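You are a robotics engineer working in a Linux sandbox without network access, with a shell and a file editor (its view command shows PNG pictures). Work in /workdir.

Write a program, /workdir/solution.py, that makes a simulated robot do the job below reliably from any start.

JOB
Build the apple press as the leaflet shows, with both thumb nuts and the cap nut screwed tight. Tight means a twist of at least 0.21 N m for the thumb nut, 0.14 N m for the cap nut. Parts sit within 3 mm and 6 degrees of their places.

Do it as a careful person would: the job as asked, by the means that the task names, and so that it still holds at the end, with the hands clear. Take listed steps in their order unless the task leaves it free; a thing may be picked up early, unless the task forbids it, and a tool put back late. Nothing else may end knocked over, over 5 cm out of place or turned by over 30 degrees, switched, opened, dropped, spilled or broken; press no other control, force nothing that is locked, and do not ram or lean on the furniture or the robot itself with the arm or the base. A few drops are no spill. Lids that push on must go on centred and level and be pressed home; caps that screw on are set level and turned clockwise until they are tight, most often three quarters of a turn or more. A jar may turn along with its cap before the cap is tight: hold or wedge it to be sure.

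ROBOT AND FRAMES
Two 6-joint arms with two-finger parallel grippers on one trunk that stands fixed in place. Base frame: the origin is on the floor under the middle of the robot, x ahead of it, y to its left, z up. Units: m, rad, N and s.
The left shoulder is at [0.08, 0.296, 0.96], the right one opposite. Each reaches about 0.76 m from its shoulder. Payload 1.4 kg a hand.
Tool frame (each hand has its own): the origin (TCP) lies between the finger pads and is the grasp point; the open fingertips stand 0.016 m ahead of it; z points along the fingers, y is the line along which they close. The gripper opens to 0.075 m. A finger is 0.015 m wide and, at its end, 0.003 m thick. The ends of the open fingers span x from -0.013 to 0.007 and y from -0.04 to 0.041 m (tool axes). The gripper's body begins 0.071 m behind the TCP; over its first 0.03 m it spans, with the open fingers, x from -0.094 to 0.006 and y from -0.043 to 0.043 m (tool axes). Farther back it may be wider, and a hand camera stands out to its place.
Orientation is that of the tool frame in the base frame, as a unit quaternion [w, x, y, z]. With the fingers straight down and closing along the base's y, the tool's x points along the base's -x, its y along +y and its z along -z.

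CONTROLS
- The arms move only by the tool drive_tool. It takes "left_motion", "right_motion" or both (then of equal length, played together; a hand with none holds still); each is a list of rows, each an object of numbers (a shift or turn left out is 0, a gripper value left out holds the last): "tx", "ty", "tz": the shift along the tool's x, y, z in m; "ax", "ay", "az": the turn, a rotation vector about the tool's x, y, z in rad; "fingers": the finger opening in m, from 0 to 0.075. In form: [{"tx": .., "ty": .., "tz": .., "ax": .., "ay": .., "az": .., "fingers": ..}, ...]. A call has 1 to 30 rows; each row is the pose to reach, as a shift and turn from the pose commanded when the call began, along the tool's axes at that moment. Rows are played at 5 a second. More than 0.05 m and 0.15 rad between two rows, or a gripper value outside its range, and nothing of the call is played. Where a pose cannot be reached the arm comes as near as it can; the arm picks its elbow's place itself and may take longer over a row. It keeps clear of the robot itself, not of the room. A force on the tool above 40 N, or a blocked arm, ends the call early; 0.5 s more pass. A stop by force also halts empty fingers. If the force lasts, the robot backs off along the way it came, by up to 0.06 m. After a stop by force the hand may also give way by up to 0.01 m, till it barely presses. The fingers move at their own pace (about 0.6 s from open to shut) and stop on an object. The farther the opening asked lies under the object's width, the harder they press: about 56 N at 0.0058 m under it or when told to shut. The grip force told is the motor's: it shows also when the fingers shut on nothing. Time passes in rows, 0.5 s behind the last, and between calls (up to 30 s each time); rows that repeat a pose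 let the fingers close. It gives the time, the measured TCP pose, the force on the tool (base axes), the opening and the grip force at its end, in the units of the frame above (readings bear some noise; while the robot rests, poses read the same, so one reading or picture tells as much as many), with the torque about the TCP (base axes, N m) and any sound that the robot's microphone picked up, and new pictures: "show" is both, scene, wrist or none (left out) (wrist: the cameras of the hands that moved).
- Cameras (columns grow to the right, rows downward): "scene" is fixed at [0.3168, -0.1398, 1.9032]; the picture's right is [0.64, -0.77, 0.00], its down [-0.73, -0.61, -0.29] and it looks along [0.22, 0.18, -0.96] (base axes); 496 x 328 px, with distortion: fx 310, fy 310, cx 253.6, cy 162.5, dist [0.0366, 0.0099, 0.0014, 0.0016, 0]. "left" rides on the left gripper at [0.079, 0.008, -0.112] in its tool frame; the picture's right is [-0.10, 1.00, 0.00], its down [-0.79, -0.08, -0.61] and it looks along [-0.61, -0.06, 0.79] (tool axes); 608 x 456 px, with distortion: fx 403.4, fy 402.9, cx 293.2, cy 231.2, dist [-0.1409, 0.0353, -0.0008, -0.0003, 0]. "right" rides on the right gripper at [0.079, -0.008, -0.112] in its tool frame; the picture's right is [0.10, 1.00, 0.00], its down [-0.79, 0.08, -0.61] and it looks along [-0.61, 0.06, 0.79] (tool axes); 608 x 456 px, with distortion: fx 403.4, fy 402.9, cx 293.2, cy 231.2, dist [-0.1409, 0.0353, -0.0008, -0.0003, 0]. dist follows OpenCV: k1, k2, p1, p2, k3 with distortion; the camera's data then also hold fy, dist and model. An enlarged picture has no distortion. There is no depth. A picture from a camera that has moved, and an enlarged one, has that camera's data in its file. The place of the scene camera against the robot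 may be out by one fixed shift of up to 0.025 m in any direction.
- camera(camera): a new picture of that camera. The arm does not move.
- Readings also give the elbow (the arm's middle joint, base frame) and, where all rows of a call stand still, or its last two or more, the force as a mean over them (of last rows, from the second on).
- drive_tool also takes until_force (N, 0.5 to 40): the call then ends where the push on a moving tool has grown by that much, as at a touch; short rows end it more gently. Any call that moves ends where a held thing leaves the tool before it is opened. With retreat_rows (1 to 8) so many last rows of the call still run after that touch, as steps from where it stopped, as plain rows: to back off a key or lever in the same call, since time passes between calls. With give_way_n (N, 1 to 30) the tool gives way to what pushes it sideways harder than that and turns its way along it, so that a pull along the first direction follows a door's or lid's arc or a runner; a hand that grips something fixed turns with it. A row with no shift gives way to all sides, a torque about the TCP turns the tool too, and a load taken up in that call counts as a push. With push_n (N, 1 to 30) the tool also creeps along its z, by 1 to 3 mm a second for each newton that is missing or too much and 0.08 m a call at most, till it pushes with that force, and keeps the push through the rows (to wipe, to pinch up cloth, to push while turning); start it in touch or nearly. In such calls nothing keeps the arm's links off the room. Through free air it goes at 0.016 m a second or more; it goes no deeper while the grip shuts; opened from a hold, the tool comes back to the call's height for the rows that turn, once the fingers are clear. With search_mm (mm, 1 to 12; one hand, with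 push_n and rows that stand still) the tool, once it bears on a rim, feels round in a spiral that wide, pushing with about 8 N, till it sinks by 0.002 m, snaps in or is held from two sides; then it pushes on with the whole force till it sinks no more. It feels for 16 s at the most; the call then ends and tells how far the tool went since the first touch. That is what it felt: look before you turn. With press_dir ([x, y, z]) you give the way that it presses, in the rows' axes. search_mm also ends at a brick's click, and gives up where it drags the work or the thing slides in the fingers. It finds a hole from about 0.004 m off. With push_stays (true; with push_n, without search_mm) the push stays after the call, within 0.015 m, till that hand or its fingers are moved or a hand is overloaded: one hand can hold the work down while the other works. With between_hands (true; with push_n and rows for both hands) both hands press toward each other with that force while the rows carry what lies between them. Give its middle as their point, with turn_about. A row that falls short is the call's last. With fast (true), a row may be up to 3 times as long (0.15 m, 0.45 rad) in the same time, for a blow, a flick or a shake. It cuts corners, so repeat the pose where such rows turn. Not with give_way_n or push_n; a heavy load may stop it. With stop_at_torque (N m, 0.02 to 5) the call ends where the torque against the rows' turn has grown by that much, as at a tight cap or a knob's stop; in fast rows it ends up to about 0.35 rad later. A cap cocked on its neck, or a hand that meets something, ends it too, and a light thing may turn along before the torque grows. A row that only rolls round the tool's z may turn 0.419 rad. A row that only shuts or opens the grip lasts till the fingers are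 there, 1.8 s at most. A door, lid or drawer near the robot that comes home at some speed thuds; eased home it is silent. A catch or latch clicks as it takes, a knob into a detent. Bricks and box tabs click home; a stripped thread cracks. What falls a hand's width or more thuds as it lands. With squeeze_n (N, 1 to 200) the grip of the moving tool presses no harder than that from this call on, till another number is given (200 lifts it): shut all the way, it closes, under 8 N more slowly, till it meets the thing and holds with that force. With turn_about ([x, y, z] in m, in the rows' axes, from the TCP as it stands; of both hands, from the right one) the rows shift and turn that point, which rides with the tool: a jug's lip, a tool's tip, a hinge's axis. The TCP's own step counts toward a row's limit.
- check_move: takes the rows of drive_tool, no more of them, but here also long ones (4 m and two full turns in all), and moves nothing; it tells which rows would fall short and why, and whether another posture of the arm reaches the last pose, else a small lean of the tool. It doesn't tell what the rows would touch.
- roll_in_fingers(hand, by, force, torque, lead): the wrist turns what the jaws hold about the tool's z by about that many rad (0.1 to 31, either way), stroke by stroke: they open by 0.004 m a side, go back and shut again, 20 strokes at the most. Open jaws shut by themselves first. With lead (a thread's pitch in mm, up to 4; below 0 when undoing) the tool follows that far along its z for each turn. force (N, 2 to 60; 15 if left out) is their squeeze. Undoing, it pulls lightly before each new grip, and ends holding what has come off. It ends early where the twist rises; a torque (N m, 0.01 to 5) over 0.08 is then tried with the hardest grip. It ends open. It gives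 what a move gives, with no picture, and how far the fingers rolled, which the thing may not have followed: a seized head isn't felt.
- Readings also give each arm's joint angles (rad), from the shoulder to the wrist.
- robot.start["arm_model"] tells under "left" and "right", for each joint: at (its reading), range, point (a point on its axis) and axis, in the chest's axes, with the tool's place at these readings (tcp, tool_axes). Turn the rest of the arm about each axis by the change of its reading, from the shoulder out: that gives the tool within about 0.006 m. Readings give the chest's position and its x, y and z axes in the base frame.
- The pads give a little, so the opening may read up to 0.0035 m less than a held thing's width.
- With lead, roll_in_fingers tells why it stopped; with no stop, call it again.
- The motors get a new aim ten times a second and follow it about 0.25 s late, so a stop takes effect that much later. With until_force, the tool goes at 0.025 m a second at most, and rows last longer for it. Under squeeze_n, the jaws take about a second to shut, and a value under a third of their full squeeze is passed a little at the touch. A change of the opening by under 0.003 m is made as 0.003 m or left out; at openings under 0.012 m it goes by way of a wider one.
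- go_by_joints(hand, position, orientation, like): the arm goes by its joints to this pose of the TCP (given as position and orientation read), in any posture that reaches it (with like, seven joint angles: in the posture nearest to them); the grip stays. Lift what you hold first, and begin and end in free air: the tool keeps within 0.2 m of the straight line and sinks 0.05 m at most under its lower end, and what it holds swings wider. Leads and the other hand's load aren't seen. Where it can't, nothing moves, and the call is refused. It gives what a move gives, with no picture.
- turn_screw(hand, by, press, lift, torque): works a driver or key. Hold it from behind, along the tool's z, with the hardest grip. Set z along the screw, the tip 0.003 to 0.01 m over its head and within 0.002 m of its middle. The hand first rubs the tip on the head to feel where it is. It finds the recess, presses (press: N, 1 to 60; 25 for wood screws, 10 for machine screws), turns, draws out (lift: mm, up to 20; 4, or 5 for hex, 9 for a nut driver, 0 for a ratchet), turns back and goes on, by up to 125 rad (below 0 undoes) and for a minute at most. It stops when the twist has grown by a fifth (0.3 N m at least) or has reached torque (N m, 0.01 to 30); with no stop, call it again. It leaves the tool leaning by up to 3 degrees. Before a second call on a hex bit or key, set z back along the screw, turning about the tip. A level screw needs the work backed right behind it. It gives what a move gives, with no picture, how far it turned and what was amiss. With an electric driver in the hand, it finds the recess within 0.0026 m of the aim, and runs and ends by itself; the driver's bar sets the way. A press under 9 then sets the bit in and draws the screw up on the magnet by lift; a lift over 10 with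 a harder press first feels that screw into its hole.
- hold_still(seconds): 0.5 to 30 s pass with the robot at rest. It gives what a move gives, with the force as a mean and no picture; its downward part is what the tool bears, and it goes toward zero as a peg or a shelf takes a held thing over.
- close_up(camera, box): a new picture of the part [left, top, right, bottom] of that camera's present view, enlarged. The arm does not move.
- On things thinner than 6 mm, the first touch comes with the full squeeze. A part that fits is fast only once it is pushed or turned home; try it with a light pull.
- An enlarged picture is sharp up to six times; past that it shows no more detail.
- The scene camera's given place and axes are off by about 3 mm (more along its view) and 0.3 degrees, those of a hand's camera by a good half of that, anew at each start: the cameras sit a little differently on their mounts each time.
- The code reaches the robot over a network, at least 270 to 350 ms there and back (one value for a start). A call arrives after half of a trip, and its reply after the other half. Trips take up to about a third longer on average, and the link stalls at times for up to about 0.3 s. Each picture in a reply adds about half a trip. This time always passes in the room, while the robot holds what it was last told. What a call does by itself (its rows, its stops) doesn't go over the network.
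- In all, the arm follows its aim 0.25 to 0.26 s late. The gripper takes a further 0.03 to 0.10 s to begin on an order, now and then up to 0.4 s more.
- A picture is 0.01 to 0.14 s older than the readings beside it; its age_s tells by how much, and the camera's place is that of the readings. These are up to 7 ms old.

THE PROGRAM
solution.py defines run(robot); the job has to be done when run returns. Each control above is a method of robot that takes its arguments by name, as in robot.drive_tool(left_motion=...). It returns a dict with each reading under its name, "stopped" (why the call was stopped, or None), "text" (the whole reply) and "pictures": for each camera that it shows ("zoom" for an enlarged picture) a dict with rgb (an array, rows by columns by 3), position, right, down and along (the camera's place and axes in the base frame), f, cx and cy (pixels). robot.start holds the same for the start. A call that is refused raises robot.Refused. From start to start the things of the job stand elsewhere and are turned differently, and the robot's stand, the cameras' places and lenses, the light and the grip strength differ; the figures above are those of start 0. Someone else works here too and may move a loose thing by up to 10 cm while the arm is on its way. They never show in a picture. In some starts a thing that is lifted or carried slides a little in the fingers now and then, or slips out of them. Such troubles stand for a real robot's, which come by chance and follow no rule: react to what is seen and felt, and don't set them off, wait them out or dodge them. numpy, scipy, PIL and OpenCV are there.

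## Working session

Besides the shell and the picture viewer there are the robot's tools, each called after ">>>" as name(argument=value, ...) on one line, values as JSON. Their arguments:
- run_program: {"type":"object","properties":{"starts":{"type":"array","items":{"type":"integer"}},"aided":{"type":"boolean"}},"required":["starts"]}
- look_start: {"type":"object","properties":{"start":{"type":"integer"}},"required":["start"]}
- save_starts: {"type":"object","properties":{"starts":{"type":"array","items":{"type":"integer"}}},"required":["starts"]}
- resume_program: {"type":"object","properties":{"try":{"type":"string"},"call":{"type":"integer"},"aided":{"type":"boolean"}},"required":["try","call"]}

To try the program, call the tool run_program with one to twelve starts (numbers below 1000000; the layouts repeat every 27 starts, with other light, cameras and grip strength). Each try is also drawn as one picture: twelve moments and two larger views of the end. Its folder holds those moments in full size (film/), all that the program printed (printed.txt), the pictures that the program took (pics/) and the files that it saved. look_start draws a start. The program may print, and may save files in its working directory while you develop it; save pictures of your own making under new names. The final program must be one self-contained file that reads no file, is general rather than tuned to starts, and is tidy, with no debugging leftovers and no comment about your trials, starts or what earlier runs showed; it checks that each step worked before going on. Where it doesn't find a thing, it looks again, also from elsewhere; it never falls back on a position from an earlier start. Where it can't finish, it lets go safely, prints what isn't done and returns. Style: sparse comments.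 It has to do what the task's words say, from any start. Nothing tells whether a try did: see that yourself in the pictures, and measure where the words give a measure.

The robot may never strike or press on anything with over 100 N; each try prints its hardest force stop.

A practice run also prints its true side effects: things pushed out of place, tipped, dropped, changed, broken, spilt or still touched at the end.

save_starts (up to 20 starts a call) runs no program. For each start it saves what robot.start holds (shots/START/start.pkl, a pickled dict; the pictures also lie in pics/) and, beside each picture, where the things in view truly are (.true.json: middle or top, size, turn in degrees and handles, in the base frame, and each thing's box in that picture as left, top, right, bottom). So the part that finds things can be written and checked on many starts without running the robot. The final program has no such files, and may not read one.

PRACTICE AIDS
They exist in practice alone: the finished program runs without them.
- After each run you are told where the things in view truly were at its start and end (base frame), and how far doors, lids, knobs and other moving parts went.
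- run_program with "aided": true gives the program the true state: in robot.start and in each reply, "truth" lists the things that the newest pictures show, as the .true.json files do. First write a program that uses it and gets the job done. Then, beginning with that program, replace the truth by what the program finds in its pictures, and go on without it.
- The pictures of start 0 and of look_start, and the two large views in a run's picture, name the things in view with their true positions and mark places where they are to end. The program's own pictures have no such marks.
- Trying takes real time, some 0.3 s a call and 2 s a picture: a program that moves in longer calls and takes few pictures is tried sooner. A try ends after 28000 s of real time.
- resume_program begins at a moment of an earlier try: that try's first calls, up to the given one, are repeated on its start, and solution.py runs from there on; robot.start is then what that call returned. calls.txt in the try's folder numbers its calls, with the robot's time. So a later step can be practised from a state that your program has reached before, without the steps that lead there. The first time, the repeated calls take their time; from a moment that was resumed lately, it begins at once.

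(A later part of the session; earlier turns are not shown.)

```bash
cd /workdir; cat src/g_see.py src/e_world.py src/j_screw.py
```

```text
# ---------------------------------------------------------------- looking

class Eyes:
    """Takes pictures and folds what they show into the estimate."""

    def __init__(self, world, robot):
        self.world, self.robot = world, robot
        picture = robot.start['pictures']['scene']
        self.scene = Frame(world, None, camera_pose(picture), spread(13, 13, 0.35, 0.35))
        self.scene.name, self.scene.lens = 'scene', Lens(picture)

    def shoot(self, camera, points=None, border=15):
        """A picture, enlarged as far as the points still fit in."""
        lens, picture = camera.lens, None
        if points is not None:
            uv = np.clip(lens.pixels(apply(inv(camera.T), np.array(points))), 0, lens.size)
            share = np.clip(((np.ptp(uv, axis=0) + 2 * border) / lens.size).max(), 0.22, 1)
            if share < 0.85:
                size = share * lens.size
                corner = np.clip((uv.min(0) + uv.max(0) - size) / 2, 1, lens.size - size - 1)
                box = [int(round(c)) for c in np.r_[corner, corner + size]]
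                picture = self.robot.close_up(camera=camera.name, box=box)['pictures']['zoom']
        picture = picture or self.robot.camera(camera=camera.name)['pictures'][camera.name]
        if camera.parent:
            camera.parent.forget(0.02)
        return View(picture, camera)

    def register(self, view, marks):
        """Matches the things that should be in place, and again with more doubt if they are not."""
        matches = [self.world.observe(view, mark) for mark in marks]
        if sum(match.count * (1 if match.good else -1) for match in matches) < -60:
            view.camera.parent.forget(0.9)
            marks[0].loosen(spread(3, 0.1, 0.05, 1.5))
            matches = [self.world.observe(view, mark) for mark in marks]
        return matches

    def look(self, camera, bodies, points=None, border=15):
        view = self.shoot(camera, points, border)
        return [self.world.observe(view, body) for body in bodies]


def viewpoint(arm, target, distance, heading, steep, roll=0.0):
    """The tool pose from which the camera has the target in front of the fingers."""
    sight = leaning((0, 0, 0), heading, steep)[:3, 2]
    T = pose(turn(roll * sight)) @ leaning((0, 0, 0), heading, steep - 25 * DEG)
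    return moved(T, target - distance * sight - apply(T, arm.mount[:3, 3]))


def go_and_see(arm, target, distance, steep, swing=0.0, roll=0.0, fingers=None):
    """Moves the camera to the free viewpoint nearest to the one asked for (angles in degrees)."""
    ahead = arm.bearing(target)
    choices = sorted(product((0, 0.04, -0.03, 0.08, 0.13), (0, 7, -7, 15, -15, 25, -25, 35), (0, 15, -15, 30, -30)),
                     key=lambda c: (c[0] / 0.04) ** 2 + (c[1] / 10) ** 2 + (c[2] / 15) ** 2)
    tries = 0
    for far, lean, aside in choices:
        q, room = arm.solve(viewpoint(arm, target, distance + far, ahead + (swing + aside) * DEG,
                                      (steep + lean) * DEG, roll * DEG))
        if room > 0.15 and tries < 5 and arm.clearance(q, fingers) > 0.02 and arm.apart(q, fingers) > ELBOW_ROOM:
            path, tries = arm.route(q, max(fingers or 0, arm.width)), tries + 1
            if path is not None:
                return arm.follow(path, fingers)
    raise Setback('no free viewpoint')


def stand_by(arm, points, theirs, elsewhere=False):
    """Takes the idle arm to where its camera sees most of the points, across the other camera's view."""
    target, camera = points.mean(0), arm.camera
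    ahead, other = arm.bearing(target), np.arctan2(*(target - arm.other.camera.T[:3, 3])[1::-1])

    def worth(q):
        if min(arm.apart(q, None, their) for their in [None] + theirs) < ELBOW_ROOM + 0.01:
            return -np.inf
        T = arm.place(q) @ camera.rel
        stale = elsewhere and norm((T - camera.T)[:3, 3]) < 0.1
        C, sight = apply(inv(T), points), target - T[:3, 3]
        seen = camera.lens.inside(camera.lens.pixels(C), 40) & ~arm.world.screens(camera, None, T)(C)
        seen &= ~arm.hand.shape.hides(apply(camera.rel, C), camera.rel[:3, 3], 8 * MM)
        across = abs(np.sin(np.arctan2(sight[1], sight[0]) - other)) * norm(sight[:2]) / norm(sight)
        return seen.mean() * (1.5 + across) - 1.2 * norm(sight) - stale

    choices = [arm.solve(viewpoint(arm, target, distance, ahead + swing * DEG, steep * DEG))
               for distance, steep, swing in product((0.33, 0.42, 0.52), (35, 48, 60, 70), range(-60, 61, 20))]
    choices = sorted(((worth(q), q) for q, room in choices if room > 0.15), key=lambda choice: -choice[0])
    present = worth(arm.angles)
    note('  stand by', round(present, 2), [round(c[0], 2) for c in choices[:4]])  # dev
    for value, q in choices[:12]:
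        if value <= present + 0.2:
            break
        path = arm.route(q) if arm.clearance(q) > 0.02 else None
        if path is not None:
            arm.follow(path)
            break


def corners(body):
    return apply(body.T, body.shape.corners)


# ---------------------------------------------------------------- the estimate

class Frame:
    """A pose on its parent (or in the room) whose error is part of the filter."""

    def __init__(self, world, parent, T, S):
        self.world, self.parent, self.rel, self.nominal = world, parent, T, T
        self.states = world.add(self, S)

    @property
    def T(self):
        return self.parent.T @ self.rel if self.parent else self.rel

    def jacobian(self):
        J = np.zeros((6, len(self.world.P)))
        if self.parent:
            J = adjoint(inv(self.rel)) @ self.parent.jacobian()
        J[:, self.states] += np.eye(6)
        return J

    def correct(self, dx):
        self.rel = self.rel @ exp(dx)

    def loosen(self, S):
        self.world.P[self.states, self.states] += S

    def put(self, parent, T, S):
        """Forgets the pose and starts from a new one."""
        self.parent, self.rel, self.nominal = parent, T, T
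        self.world.P[self.states] = self.world.P[:, self.states] = 0
        self.loosen(S)

    def attach(self, parent):
        """Keeps the pose, but from now on rides on another parent."""
        rel = inv(parent.T) @ self.T if parent else self.T
        J, P = self.jacobian(), self.world.P
        if parent:
            J -= adjoint(inv(rel)) @ parent.jacobian()
        P[self.states] = J @ P
        P[:, self.states] = P @ J.T
        self.parent, self.rel = parent, rel

    def relative(self, base):
        """The pose in another frame, and its Jacobian."""
        T = inv(base.T) @ self.T
        return T, self.jacobian() - adjoint(inv(T)) @ base.jacobian()


class Body(Frame):
    def __init__(self, world, name, shape, parent, T, S):
        super().__init__(world, parent, T, S)
        self.name, self.shape = name, shape
        self.seat, self.haunts, self.tried, self.upset = None, [], [], False


class World:
    def __init__(self):
        self.P, self.frames = np.zeros((0, 0)), []
        self.bodies, self.arms = [], []

    def add(self, frame, S):
        n = len(self.P)
        self.P = np.pad(self.P, (0, len(S)))
        self.P[n:, n:] = S
        self.frames.append(frame)
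        return slice(n, len(self.P))

    def correct(self, dx):
        for frame in self.frames:
            frame.correct(dx[frame.states])

    def take_readings(self, reply):
        for arm in self.arms:
            arm.take_readings(reply)

    def screens(self, camera, body, at=None):
        """A test for points, in the camera's frame, that something other than the body hides."""
        eye = inv(camera.T if at is None else at)
        hands = [arm.hand for arm in self.arms if at is None or arm.camera is not camera]
        solids = [(b.shape, inv(eye @ b.T)) for b in self.bodies + hands if b is not body]
        balls = [arm.balls() for arm in self.arms if arm.camera is not camera]
        centres, radii = apply(eye, np.vstack([b[0] for b in balls])), np.concatenate([b[1] for b in balls])

        def blocked(C, centres, radii):
            t = np.clip(C @ centres.T / (C * C).sum(1)[:, None], 0, 1)
            return norm(t[..., None] * C[:, None] - centres) < radii

        def test(C):
            hidden = blocked(C, centres, radii).any(1)
            for shape, T in solids:
                near = blocked(C, apply(inv(T), shape.centre)[None], shape.radius)[:, 0]
                i = np.flatnonzero(near & ~hidden)
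                if len(i):
                    hidden[i] = shape.hides(apply(T, C[i]), T[:3, 3], 0.2 * MM)
            return hidden
        return test

    def match(self, view, body):
        T, A = body.relative(view.camera)
        return Match(view, body.shape, T, A @ self.P @ A.T, self.screens(view.camera, body)).run()

    def accept(self, match, body):
        """Iterated Kalman update with the pose that the match has found."""
        camera, dx = match.view.camera, np.zeros(len(self.P))
        for _ in range(3 if norm(log(inv(match.prior) @ match.T)[3:]) > 0.5 * DEG else 1):
            T, A = body.relative(camera)
            PA = self.P @ A.T
            new = PA @ match.tug(log(inv(T) @ match.T) + A @ dx, A @ PA)
            self.correct(new - dx)
            dx = new
        self.P -= PA @ np.linalg.solve(np.eye(6) + match.information @ A @ PA, match.information) @ PA.T
        self.P = (self.P + self.P.T) / 2

    def observe(self, view, body):
        match = self.match(view, body)
        if match.good:
            if match.surprise > 4.5:
                body.loosen(spread(0.5, 0.3, 0.4, 0.5) if body.parent else spread(0.3, 0.02, 0.01, 0.1))
            self.accept(match, body)
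        return match




# ---------------------------------------------------------------- screwing

class Screwing:
    """Puts a nut on its stud and turns it home, stroke by stroke, with a leaning hand."""

    def __init__(self, handler, task, grip):
        self.handler, self.task, self.grip = handler, task, grip
        self.arm, self.nut, self.seat = task.arm, task.bodies[0], task.seats[0]
        self.first, self.last = task.stroke(grip)
        self.span, self.wide = self.first - self.last, grip.width + 0.028
        self.poses = [task.tool(grip, heading) for heading in np.linspace(self.first, self.last, 4)]
        note('screw', self.arm.side, self.nut.name, f'pitch {self.grip.pitch / DEG:.0f}', self.first / DEG, self.last / DEG)  # dev

    def twist(self, speed, **options):
        """Turns the hand, as it stands, clockwise round the stud; tells how far it got."""
        arm, stud, start = self.arm, self.task.stud, self.arm.T
        path = [arm.solve(flat(*stud, -a) @ flat(*-stud) @ start)[0] for a in np.linspace(0, self.span, 14)]
        reply = arm.push(arm.timed(path, speed), -2 * UP, PAD, hold=1, fast=True, **options)
        note('  twist', round(self.span / DEG), round(yaw_of(start @ inv(arm.T)) / DEG), reply['stopped'], reply[arm.side + '_wrist_torque'])  # dev
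        return yaw_of(start @ inv(arm.T)), reply['stopped'] or ''

    def sweep(self, start, end, heights, speed):
        headings, heights = np.linspace(start, end, 11), np.interp(np.arange(11), [0, 2, 8, 10], heights)
        return self.arm.timed([self.arm.solve(self.task.tool(self.grip, a, z))[0] for a, z in zip(headings, heights)], speed)

    def way_back(self, start, height):
        return self.sweep(start, self.first, height + np.array([0, 8, 8, 0]) * MM, 2.2)

    def regrip(self):
        """Opens the fingers and takes them back to where a stroke begins."""
        arm = self.arm
        arm.grip(self.wide)
        arm.anchor()
        arm.follow(self.way_back(self.first + yaw_of(arm.T @ inv(self.poses[0])), 0), hold=1, fast=True)
        if not self.ready(0):
            self.back_out()

    def ready(self, height):
        miss = (self.arm.T - self.task.tool(self.grip, self.first, height))[:3, 3]
        note('  ready', round(height / MM, 1), (miss / MM).round(1), self.arm.width)  # dev
        return norm(miss) < 0.012 and self.arm.width > self.wide - 0.008

    def back_out(self):
        """Draws the fingers back the way they point, so that they hook under nothing."""
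        arm = self.arm
        arm.grip(max(arm.width + 0.008, 12.5 * MM))
        arm.anchor()
        arm.glide(arm.T @ pose(p=(0, 0, -0.04)))
        raise Setback(f'the fingers have lost the {self.nut.name}')

    def suppose(self, height, doubt):
        """Takes the nut to be on its stud at about this height."""
        yaw = -yaw_of(self.task.frame() @ self.seat)
        self.nut.put(self.task.parent, self.seat @ flat(z=height, yaw=yaw), spread(0.3, doubt, 0.3, 0.01))

    def gauge(self, height, doubt):
        """Measures how far the nut stands over its seat."""
        handler, world, placing = self.handler, self.handler.world, (self.task, self.nut, self.seat)
        self.arm.relax()
        handler.jolted(self.task)
        self.suppose(height, doubt)
        views = handler.views(*placing)
        if any([world.observe(view, self.nut).good for view in views]):
            for view, mark in product(views, self.task.marks):
                world.observe(view, mark)
        elif not handler.watch(*placing):
            raise Lost(self.nut)
        return handler.error(*placing)[2]

    def catch(self, seat):
        """Sets the nut on, gives it one stroke, and tries with a light pull whether the thread has it."""
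        handler, task, arm = self.handler, self.task, self.arm
        handler.take(arm, self.nut, self.grip)
        handler.approach(task, self.nut, seat, *self.poses)
        for k, aim in enumerate(AIMS):
            if k in SECOND_LOOKS:
                handler.take_stock(task, self.nut, seat, self.poses, elsewhere=True)
            placing = task, self.nut, seat @ aim
            handler.line_up(*placing, task.entry)
            handler.swing(*placing, task.entry - 0.006, 1)
            self.twist(1.6)
            if handler.swing(*placing, task.entry + 0.009) < task.entry + 0.003:
                return handler.let_go(task, self.nut, self.grip, flat(z=task.entry - MM) @ self.seat)
            arm.glide(handler.aim(*placing, task.entry + 0.02), 1)
        raise Setback(f'the {self.nut.name} does not catch its thread')

    def spin(self, height):
        """One quick stroke and back, from open fingers to open fingers."""
        arm = self.arm
        forth, back = self.sweep(self.first, self.last, [height] * 4, 2.4), self.way_back(self.last, height)
        forth = [arm.command] + arm.commands(arm.angles, forth, arm.leads(forth, -1 * UP, PAD))
        back = forth[-1:] + arm.commands(arm.solve(self.task.tool(self.grip, self.last, height))[0], back)
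        if not arm.send(forth, 0, fast=True)['stopped'] and not arm.send(back + back[-1:], self.wide, fast=True)['stopped']:
            if self.ready(height):
                return
        self.back_out()

    def tighten(self):
        """Turns till the twist stops the hand, and stops it again early in the next stroke."""
        snug = False
        for _ in range(int(10 * np.pi / self.span)):
            if not self.handler.close(self.arm, self.grip):
                self.back_out()
            angle, stop = self.twist(1.2 if snug else 2, stop_at_torque=self.task.torque + 0.14)
            if snug and 'torque' in stop and angle < 0.27 * self.span + 5 * DEG:
                return
            if self.arm.width < self.grip.width / 2:
                self.back_out()
            snug = 'torque' in stop
            self.regrip()
        if not snug:
            raise Setback(f'the {self.nut.name} does not get tight')

    def drive(self):
        arm, task, grip = self.arm, self.task, self.grip
        height = self.handler.error(task, self.nut, self.seat)[2]
        self.suppose(height, 1.5)
        arm.make_room(self.poses)
        self.handler.reach(arm, self.nut, Grip(grip.point / MM, self.first, grip.pitch, grip.width / MM, 9))
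        height = self.handler.error(task, self.nut, self.seat)[2]
        for _ in range(3):
            height = self.gauge(height, 1.2)
            note('  height', round(height / MM, 2))  # dev
            if height < 1.5 * task.thread:
                break
            for height in np.arange(height, 0.7 * task.thread, -task.thread * self.span / (2 * np.pi)):
                self.spin(height)
            arm.forget(0.9)
        self.tighten()
        arm.grip(self.wide)
        arm.rise(0.025)
        if self.gauge(0.5 * MM, 1.5) > IN_PLACE:
            raise Setback(f'the {self.nut.name} is stuck above its seat')
        self.nut.seat = self.seat
```

```bash
cd /workdir; cat src/d_vision.py src/i_plan.py
```

```text
# ---------------------------------------------------------------- pictures

def camera_pose(picture):
    u, _, v = np.linalg.svd(np.c_[picture['right'], picture['down'], picture['along']])
    return pose(u @ v, picture['position'])


def edge_maps(image):
    """Edge strength for each of eight directions, less the clutter around it."""
    gx, gy = cv2.Sobel(image, -1, 1, 0, scale=1 / 8), cv2.Sobel(image, -1, 0, 1, scale=1 / 8)
    add = np.ones((1, 3), np.float32)
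    xx, xy, yy = (cv2.transform(g, add) for g in (gx * gx, gx * gy, gy * gy))
    total = xx + yy + 1e-6
    strength, c2, s2 = total / (total + 25), (xx - yy) / total, 2 * xy / total
    maps = []
    for a in np.arange(8) * np.pi / 4:
        share = (1 + float(np.cos(a)) * c2 + float(np.sin(a)) * s2) / 2
        share *= share
        e = cv2.GaussianBlur(strength * share * share, (0, 0), 0.8)
        maps.append(e - 0.7 * cv2.blur(e, (11, 11)))
    return np.array(maps)


def direction_bins(normals):
    return np.round(np.arctan2(normals[:, 1], normals[:, 0]) / (np.pi / 8)).astype(int) % 8


def thinned(density):
    return np.diff(np.floor(np.cumsum(density)), prepend=0) > 0


class Lens:
    def __init__(self, picture):
        self.size = np.array(picture['rgb'].shape[1::-1])
        self.f = np.array([picture['f'], picture.get('fy', picture['f'])])
        self.c = np.array([picture['cx'], picture['cy']]) - 0.5
        self.dist = np.array(picture.get('dist', np.zeros(5)), float)

    def pixels(self, C):
        z = np.maximum(C[..., 2], 1e-3)
        x, y = C[..., 0] / z, C[..., 1] / z
        k1, k2, p1, p2, k3 = self.dist
        r2 = np.minimum(x * x + y * y, 1.5)
        g = 1 + r2 * (k1 + r2 * (k2 + r2 * k3))
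        return np.stack([x * g + 2 * p1 * x * y + p2 * (r2 + 2 * x * x),
                         y * g + p1 * (r2 + 2 * y * y) + 2 * p2 * x * y], -1) * self.f + self.c

    def inside(self, uv, border=3):
        return ((uv > border) & (uv < self.size - 1 - border)).all(-1)


class View(Lens):
    """A picture, and what stood between its camera and the work when it was taken."""

    def __init__(self, picture, camera):
        super().__init__(picture)
        self.camera, self.rgb = camera, picture['rgb']
        self.image = cv2.GaussianBlur(np.sqrt(self.rgb.astype(np.float32) + 4) * 16, (0, 0), 0.7)
        self._maps = {}

    def maps(self, shrink):
        if shrink not in self._maps:
            image = self.image
            if shrink > 1:
                image = cv2.resize(cv2.GaussianBlur(image, (0, 0), 0.4 * shrink), None, fx=1 / shrink, fy=1 / shrink)
            self._maps[shrink] = edge_maps(image)
        return self._maps[shrink]

    def from_above(self, x, y, z, mask):
        """Edge maps of a level grid of points, where the mask allows."""
        C = apply(inv(self.camera.T), np.dstack([x, y, np.full_like(x, z)]))
        u, v = self.pixels(C).astype(np.float32).transpose(2, 0, 1)
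        maps = edge_maps(cv2.remap(self.image, u, v, cv2.INTER_LINEAR, borderMode=cv2.BORDER_REPLICATE))
        return maps * cv2.remap(mask, u, v, cv2.INTER_NEAREST)

    def peaks(self, uv, normals, reach):
        """Places and strengths of the edges that cross each normal."""
        steps = np.arange(-reach - 2, reach + 3)
        profile = 0
        for side in (-1.5, 0, 1.5):
            at = (uv + side * normals[:, ::-1] * [-1, 1])[:, None] + normals[:, None] * steps[:, None]
            at = at.astype(np.float32)
            profile += cv2.remap(self.image, at[..., 0], at[..., 1], cv2.INTER_LINEAR,
                                 borderMode=cv2.BORDER_REPLICATE) / 3
        slope = norm(profile[:, 2:] - profile[:, :-2]) / 2
        a, b, c = slope[:, :-2], slope[:, 1:-1], slope[:, 2:]
        top = (b > a) & (b >= c) & (b > 1.2)
        place = steps[2:-2] + np.where(top, 0.5 * (a - c) / np.minimum(a - 2 * b + c, -1e-6), 0)
        return place, np.where(top, b * b / (b * b + 16), 0)


class Match:
    """Fits a shape to a view, from a pose T in the camera's frame with covariance S."""

    def __init__(self, view, shape, T, S, screens):
        self.view, self.shape, self.screens = view, shape, screens
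        self.prior, self.T, self.S = T, T, S
        A = adjoint(pose(p=shape.centre))
        self.loose = 1.5 * S + A @ spread(0.6, 0.6, 0.3, 0.3) @ A.T
        self.quality, self.count, self.share, self.surprise = 0.0, 0, 0.0, 0.0
        self.information = self.pull = self.found = None

    def sample(self, spacing):
        eye = inv(self.T)[:3, 3]
        self.scale = self.view.f[0] / norm(eye - self.shape.centre)
        P, D, E = self.shape.outline(eye, spacing / self.scale)
        even = thinned(norm(np.cross(D, eye - P)) / norm(eye - P))
        P, D, E = P[even], D[even], E[even]
        C = apply(self.T, P)
        inside = self.view.inside(self.view.pixels(C)) & (C[:, 2] > 0.02)
        keep = np.flatnonzero(inside)[::inside.sum() // 900 + 1]
        facing = keep[~self.shape.hides(P[keep], eye)]
        keep = facing[~self.screens(C[facing])]
        self.P, self.D, self.count = P[keep], D[keep], len(keep)
        self.edges = E[keep, None] == np.unique(E[keep])
        self.share = inside.mean() * len(keep) / max(len(facing), 1)
        return self.count >= 12

    def linearise(self):
        """Pixels, their normals, and how the pixels move with the pose."""
        C, R = apply(self.T, self.P), self.T[:3, :3]
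        uv = self.view.pixels(C)
        G = np.stack([self.view.pixels(C + 1e-5 * axis) - uv for axis in R.T], -1) / 1e-5
        along = np.einsum('nuc,nc->nu', G, self.D)
        normals = along[:, ::-1] * [1, -1] / (norm(along)[:, None] + 1e-9)
        return uv, normals, np.concatenate([G, np.cross(self.P[:, None], G)], -1)

    def search(self):
        """Beam search through the likely poses, from coarse edge maps to fine ones."""
        rng = np.random.default_rng(0)
        root = np.linalg.cholesky(self.loose)
        J = self.linearise()[2].reshape(-1, 6) @ root
        _, blur, axes = np.linalg.svd(J / np.sqrt(self.count), full_matrices=False)
        if blur[0] < 1.5:
            return True
        root = root @ axes.T
        shrink = int(2 ** np.clip(np.floor(np.log2(blur[0] / 3)), 0, 3))
        beam = best = np.zeros(6)
        width = np.full(6, 1.4)
        for shrink in [s for s in (8, 4, 2, 1) for _ in range(2) if s <= shrink]:
            pick = slice(None, None, self.count // 200 + 1)
            uv, normals, J = (a[pick] for a in self.linearise())
            beam = np.atleast_2d(beam)
            trials = beam[np.arange(2500) % len(beam)] + width * (blur > 0.4) * rng.standard_normal((2500, 6))
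            trials[:len(beam)] = beam
            maps = self.view.maps(shrink)
            shifts = ((trials - best) @ root.T).astype(np.float32)
            x, y = (np.clip((uv[:, k] + 0.5 + shifts @ J[:, k].T.astype(np.float32)) / shrink, 0,
                            maps.shape[2 - k] - 1).astype(int) for k in (0, 1))
            score = maps[direction_bins(normals), y, x].mean(1) - 0.002 * (trials ** 2).sum(1)
            beam = trials[np.argsort(-score)[:25]]
            best, width = beam[0], np.minimum(0.9 * shrink / np.maximum(blur, 1e-6), 0.7)
            self.T = self.prior @ exp(root @ best)
        return self.sample(5)

    def run(self):
        if not self.sample(5) or not self.search():
            return self
        # Three more unknowns take up how much the thing is wider, deeper or taller than its model.
        priors = block_diag(np.linalg.inv(self.loose), np.eye(3) / (0.2 * MM) ** 2)
        for width in (2.0, 1.4, 1.0, 0.8):
            uv, normals, J = self.linearise()
            J = np.einsum('nu,nuc->nc', normals, J)
            J = np.c_[J, J[:, :3] * np.tanh((self.P - self.shape.centre) / (3 * MM))]
            place, strength = self.view.peaks(uv, normals, int(3 * width + 1))
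            strength *= self.view.inside(uv)[:, None]
            noise = (0.3 ** 2 + (0.12 * MM * self.scale) ** 2) * max(self.count / 25, 1)
            offset, step = np.r_[log(inv(self.prior) @ self.T), 0, 0, 0], np.zeros(9)
            for _ in range(6):
                w = strength * np.exp(-0.5 * ((place - (J @ step)[:, None]) / width) ** 2)
                total = w.sum(1)
                target, weight = (w * place).sum(1) / (total + 1e-9), total / (total + 0.15)
                W = J.T * weight / noise
                step = np.linalg.solve(W @ J + priors, W @ target - priors @ offset)
            self.T = self.T @ exp(step[:6])
        self.quality, self.found = weight.mean(), (uv, direction_bins(normals), weight)
        self.weigh(np.c_[J[:, :6], target - J[:, :6] @ step[:6], J[:, 6:], self.edges], weight / noise)
        return self

    def weigh(self, A, weight):
        """What the fit tells of the pose, given that sizes and whole edges may be a little off."""
        H = (A.T * weight) @ A
        slack = np.r_[[0.2 * MM] * 3, np.full(len(H) - 10, 0.2 * MM * self.scale)]
        H = H[:7, :7] - H[:7, 7:] @ np.linalg.solve(H[7:, 7:] + np.diag(slack ** -2), H[7:, :7])
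        self.information, self.pull = H[:6, :6], H[:6, 6]
        offset = log(inv(self.prior) @ self.T)
        tug = self.tug(offset, self.S)
        rest = self.S @ tug - offset
        self.surprise = np.sqrt(tug @ self.S @ tug + rest @ self.information @ rest + 1e-9)

    def tug(self, offset, S):
        return np.linalg.solve(np.eye(6) + self.information @ S, self.information @ offset + self.pull)

    def evidence(self):
        """Quality and weight of a fit in any attitude: edges that coincide count once, parallel ones little."""
        uv, bins, weight = self.found
        share = 1 / ((cdist(uv, uv) < 2.5) & (bins[:, None] == bins)).sum(1)
        share /= np.sqrt(np.bincount(bins, share)[bins])
        return share @ weight / share.sum(), share @ (weight - 0.5)

    @property
    def good(self):
        return self.quality > (0.55 if self.surprise < 6 else 0.64) + 4 / max(self.count, 1)




# ---------------------------------------------------------------- choosing grips

PAD = np.array([-1, 0, 7]) * MM
PITCHES = np.arange(10, 72, 7.5) * DEG
STANDOFF = 0.035
ASKEW = 15 * DEG


class Grip:
    """A way to hold a part: the pads' middle in its frame (mm), the hand's lean and the width."""

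    def __init__(self, point, heading, pitch, width, spare, cost=0.0, round=False, slack=4):
        self.point, self.heading, self.pitch, self.round = np.array(point) * MM, heading, pitch, round
        self.T = leaning(self.point, heading, pitch) @ pose(p=-PAD)
        self.width, self.opening, self.loose = width * MM, (width + 2 * spare) * MM, max(width + 2 * slack, 12.5) * MM
        self.cost = cost + ((pitch - 20 * DEG) / (35 * DEG)) ** 2

    def leant(self, pitch, back):
        """The same hold from another side, and less deep."""
        grip = copy(self)
        grip.pitch, grip.cost = pitch, 2 + back / (6 * MM)
        grip.T = leaning(self.point, self.heading, pitch) @ pose(p=-PAD - back * UP)
        grip.point = apply(grip.T, PAD)
        return grip


def wall_grips(radius, z, width):
    return [Grip((*ngon(radius, 8)[k], z), k * np.pi / 4 + side * np.pi / 2, pitch, width, 9)
            for k in range(8) for side in (-1, 1) for pitch in PITCHES]


def far_grips(radius, z, width):
    """Shallow holds on the ends of a wall, also askew to it, that serve only to drag a part."""
    return [Grip((*turned(np.array([radius, -side * 0.25 * radius]), k * np.pi / 4), z + 2),
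                 k * np.pi / 4 + side * (90 + skew) * DEG, pitch, width, 10 + abs(skew) / 3, (skew / 25) ** 2)
            for k, side, skew, pitch in product(range(8), (-1, 1), (0, 22, -22, 45, -45), PITCHES[5:8])]


def round_grips(z, width, spare, count=24, phase=0.0):
    return [Grip((0, 0, z), phase + k * 2 * np.pi / count, pitch, width, spare, round=True)
            for k in range(count) for pitch in PITCHES]


def stave_grips():
    grips = []
    for k, pitch in product(range(4), PITCHES):
        ahead = np.array([np.cos(k * np.pi / 2), np.sin(k * np.pi / 2)])
        ways = ((0, 87, 14, 0), (5, 87, 14, 0.2), (0, 104, 7, 0.8)) if k % 2 else ((0, 93, 34.8, 0), (0, 101, 34.8, 0.5))
        grips += [Grip((*(shift * ahead), z), k * np.pi / 2, pitch, width, 6, cost, slack=2.5)
                  for shift, z, width, cost in ways]
    return grips


def shaft_grips():
    """Holds anywhere along a fallen stave, that serve only to move it."""
    return [Grip((0, 0, z), k * np.pi / 2, 0, (34.8, 14)[k % 2], 5) for k in range(4) for z in (12, 35, 60, 85)]


def all_round(grips, body):
    """The holds from whichever side a fallen part offers them."""
    holds = {(*grip.point, grip.heading): grip for grip in grips}.values()
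    least = min(abs((body.T @ hold.T)[2, 1]) for hold in holds)
    grips = [hold.leant(pitch, back * MM) for hold in holds if abs((body.T @ hold.T)[2, 1]) < least + 0.12
             for pitch, back in product(np.arange(-170, 180, 7.5) * DEG, (0, 3.5, 6.5))]
    return [grip for grip in grips if (body.T @ grip.T)[2, 2] < -0.55]


def lift(body):
    return body.mouths[0] + 0.014


def strain(arm, T, rise):
    """How awkward a pose and the one above it are for the arm; infinite if out of reach."""
    q, room = arm.solve(T)
    if room > 0.08:
        room = min(room, arm.solve(moved(T, rise * UP))[1] + 0.04)
    if room < 0.08:
        return np.inf
    return 3 * max(1 - room / 0.5, 0) ** 2 + ((q[4] - np.pi / 2) / 1.1) ** 2 + (q[5] / 2.2) ** 2


def crowding(arm, T, rise, opening, body):
    """How near the open hand comes to other things at a pose and above it."""
    gap = 1.0
    for height in (0, rise / 3, rise):
        gap = min(gap, arm.clearance(arm.solve(moved(T, height * UP))[0], opening, [body], 6 * MM, held=()))
        if gap < 0.8 * MM:
            return np.inf
    return 4 * (1 - gap / (6 * MM)) ** 2


class Task:
    """Where a part goes, in its parent's frame, and how: heights over the seat are in mm."""

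    def __init__(self, arm, bodies, grips, parent, seats, mouths, release=0.0, force=0.0, marks=(),
                 leeway=(0.9, 2, 2.5), centred=False, play=spread(0.6, 1, 1, 1), hover=12):
        self.arm, self.bodies, self.grips, self.parent, self.seats = arm, bodies, grips, parent, seats
        self.mouths, self.release, self.force = np.array(mouths) * MM, release * MM, force
        self.entry, self.hover = self.mouths[0], hover * MM
        self.marks, self.play, self.centred = list(marks), play, centred
        self.leeway = np.sqrt(np.diag(spread(leeway[0], 1, *leeway[1:])))

    def frame(self):
        return self.parent.T if self.parent else pose()

    def over(self, height):
        """Where the part waits above a height, without leaving a mouth that it has passed."""
        return min([height + self.hover] + [mouth - 0.005 for mouth in self.mouths if mouth > height])

    def choices(self, grip):
        return [(0.0, seat) for seat in self.seats]

    def dislike(self, body, grip):
        """Grips like those that have failed on this part are put last."""
        return sum(1.0 * (grip.pitch == old.pitch) + 1.0 * (grip.heading == old.heading) for old in body.tried)

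    def placings(self, grip, G):
        for cost, seat in self.choices(grip):
            T = self.frame() @ flat(z=self.release) @ seat @ G
            cost += strain(self.arm, T, self.entry - self.release + 0.02)
            if cost < np.inf:
                yield cost, seat, T

    def feasible(self, limit=np.inf):
        self.cost, self.choice = self.search()
        return self.cost < limit

    def plan(self):
        if not self.feasible():
            raise Setback(f'no grip for the {self.bodies[0].name}')
        return self.choice

    def search(self):
        """The best part, grip and seat, by the ease of both picking and placing."""
        arm, options, picks, places = self.arm, [], {}, {}
        for grip in self.grips:
            costs = [(strain(arm, body.T @ grip.T, max(lift(body), STANDOFF)) + self.dislike(body, grip), body)
                     for body in self.bodies]
            costs = [c for c in costs if c[0] < np.inf]
            for i, (cost, seat, T) in enumerate(self.placings(grip, grip.T) if costs else ()):
                options += [(grip.cost + cost + pick, body, grip, seat, i, T) for pick, body in costs]
        best = np.inf, None
        for cost, body, grip, seat, i, T in sorted(options, key=lambda option: option[0]):
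            if cost >= best[0]:
                break
            if (body, grip) not in picks:
                P = apply(grip.T, hand(grip.loose).skin(4 * MM))
                fits = body.shape.distance(P, np.zeros(len(P)), 2 * MM) > 0.8 * MM
                picks[body, grip] = crowding(arm, body.T @ grip.T, STANDOFF, grip.opening, body) if fits else np.inf
            cost += picks[body, grip]
            if cost < best[0]:
                if (grip, i) not in places:
                    places[grip, i] = crowding(arm, T, self.entry - self.release + 0.015, grip.loose, body)
                if cost + places[grip, i] < best[0]:
                    best = cost + places[grip, i], (body, grip, seat)
        return best


class StaveTask(Task):
    def dislike(self, body, grip):
        """The far ones go first, since only the near ones can be had from the side."""
        nearness = 0.55 - norm((body.T[:3, 3] - self.arm.linkage.foot)[:2])
        return super().dislike(body, grip) + 25 * nearness * (len(self.bodies) > 1)


class TipTask(Task):
    """Sets a fallen part down on one of some spots so that it ends nearer to upright."""

    def choices(self, grip):
        shape, tilt = self.bodies[0].shape, tilt_of(self.bodies[0].T)
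        attitudes = [(leaning((0, 0, 0), 0, pitch * DEG) @ inv(grip.T))[:3, :3] for pitch in range(-35, 51, 5)]
        attitudes = [R for R in sorted(attitudes, key=tilt_of)[:5:2] if tilt_of(shape.toppled(R)) < tilt - ASKEW]
        for R, spot, aside in product(attitudes, self.seats, np.array([-80, -45, 0, 45, 80]) * DEG):
            seat = shape.lying(turn((self.arm.bearing(np.r_[spot, 0]) + aside) * UP) @ R, spot)
            yield 6 * tilt_of(R) + 2.5 * np.cos(aside) * np.sin(tilt_of(R)), seat


def easiest(tasks):
    return min((task for task in tasks if task.feasible()), key=lambda task: task.cost, default=None)


class ScrewTask(Task):
    """The hand is set down at the start of the longest stroke that it can make round the stud."""

    def __init__(self, *args, thread, torque, **options):
        super().__init__(*args, leeway=(0.8, 2, 12), **options)
        self.thread, self.torque, self.strokes = thread * MM, torque, {}

    @property
    def stud(self):
        return (self.frame() @ self.seats[0])[:3, 3]

    def tool(self, grip, heading, height=0.0):
        return leaning(self.stud + (grip.point[2] + height) * UP, heading, grip.pitch) @ pose(p=-PAD)

    def stroke(self, grip):
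        """The headings between which the hand is free to turn."""
        arm = self.arm
        if (arm, grip.pitch) not in self.strokes:
            def free(heading):
                T = self.tool(grip, heading)
                return (strain(arm, T, self.entry + STANDOFF) < 3.5
                        and arm.clearance(arm.solve(T)[0], grip.loose, self.bodies, 0.011, held=()) > 1.5 * MM
                        and arm.clearance(arm.solve(moved(T, 0.012 * UP))[0], grip.loose, self.bodies, 0.011, held=()) > 0.009)
            headings = arm.bearing(self.stud) + np.arange(-65, 66, 10) * DEG
            good = np.flatnonzero([free(heading) for heading in headings])
            run = max(np.split(good, np.flatnonzero(np.diff(good) > 1) + 1), key=len)
            self.strokes[arm, grip.pitch] = headings[run[[-1, 0]]] if len(run) > 4 else None
        return self.strokes[arm, grip.pitch]

    def turning_grip(self):
        """Settles on the arm and the lean that make the longest strokes."""
        options, present = [], self.arm
        for self.arm, grip in product(present.world.arms, self.grips[:len(PITCHES) - 1]):
            if self.stroke(grip) is not None:
                first, last = self.stroke(grip)
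                effort = sum(strain(self.arm, self.tool(grip, heading), STANDOFF) for heading in (first, last))
                cost = 0.5 * grip.cost + (grip.pitch > 60 * DEG) + 0.15 * effort + 8 / (first - last) + 0.3 * (self.arm is not present)
                options.append((cost, self.arm, grip))
        if not options:
            raise Setback(f'no room to turn the {self.bodies[0].name}')
        _, self.arm, grip = min(options, key=lambda option: option[0])
        return grip

    def choices(self, grip):
        if self.stroke(grip) is None:
            return []
        first, last = self.stroke(grip)
        seat = self.frame() @ self.seats[0]
        return [(2.5 / (first - last), self.seats[0] @ flat(yaw=first - grip.heading - yaw_of(seat)))]


SPOUT = np.array([0, -103, 44])


def trail(start, goal):
    """The stand's poses while its spout is drawn straight to the goal; it follows like a trailer."""
    spout, tail = apply(start, SPOUT * MM)[:2], apply(start, np.array([0, 0.13, 0]))[:2]
    length, poses = norm(spout - tail), []
    for point in np.linspace(spout, goal, int(norm(goal - spout) / 0.012) + 2):
        back = (tail - point) / norm(tail - point)
        tail = point + length * back
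        poses.append(flat(*(point - SPOUT[1] * MM * back), TABLE, np.arctan2(-back[0], back[1])))
    return poses


def remoteness(T):
    """How badly a place suits the work on the stand."""
    return (max(T[0, 3] - 0.495, 0) / 0.03) ** 2 + (T[1, 3] / 0.035) ** 2 + (wrap(yaw_of(T) + 86 * DEG) / (18 * DEG)) ** 2


def gaps_along(body, poses):
    """How near a part comes to the other things at each of these poses."""
    skin, others = body.shape.skin(9 * MM), [other for other in body.world.bodies if other is not body]
    return [min(other.shape.distance(apply(inv(other.T) @ T, skin), np.zeros(len(skin)), 0.025) for other in others)
            for T in poses]


def plan_haul(world, stand):
    """The arm, grip and path that bring the stand nearest to where both arms work well."""
    best = remoteness(stand.T) - 1.0, None
    paths = [trail(stand.T, np.array(goal)) for goal in product(np.arange(0.39, 0.52, 0.01), np.arange(-0.06, 0.065, 0.015))]
    for poses in sorted(paths, key=lambda poses: remoteness(poses[-1])):
        cost = remoteness(poses[-1])
        if cost >= best[0]:
            break
        gaps = gaps_along(stand, poses[::-2] + poses[:1])
        if min(gaps) < min(0.012, gaps[-1] - MM):
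            continue
        cost += 1.5 * (1 - gaps[0] / 0.025) ** 2
        for arm, pitch in product(world.arms, PITCHES[2:5]):
            grip = Grip(SPOUT, np.pi / 2, pitch, 27, 7)
            total = cost + 0.1 * grip.cost + 0.3 * max(strain(arm, T @ grip.T, STANDOFF) for T in (poses[0], poses[-1]))
            if total < best[0] and all(arm.clearance(arm.solve(T @ grip.T)[0], grip.opening, [stand], 0.012) > 0.01
                                       for T in poses[::-2]):
                best = total, (arm, grip, poses)
    return best[1]


def plan_drag(arm, body, grips):
    """The grip and the free path by which an arm draws a part toward itself."""
    ahead, best = arm.bearing(body.T[:3, 3]), (np.inf, None)
    for grip in grips:
        cost = grip.cost + strain(arm, body.T @ grip.T, STANDOFF)
        if cost < best[0]:
            cost += crowding(arm, body.T @ grip.T, STANDOFF, grip.opening, body)
            best = (cost, grip) if cost < best[0] else best
    grip, best = best[1], (0.0, None)
    for aside, length in product(np.arange(-60, 61, 15) * DEG, (0.03, 0.05, 0.07)) if grip else ():
        poses = [moved(body.T, -step * flat(yaw=ahead + aside)[:3, 0]) for step in np.linspace(0, length, 6)]
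        gaps = gaps_along(body, poses)
        worth = length * np.cos(aside) + gaps[-1]
        if worth > best[0] and min(gaps) > min(0.008, gaps[0] - MM) and all(
                arm.clearance(arm.solve(T @ grip.T)[0], grip.opening, [body], 0.01) > 0.003 for T in poses[1:]):
            best = worth, (arm, grip, poses)
    return best[1]
```

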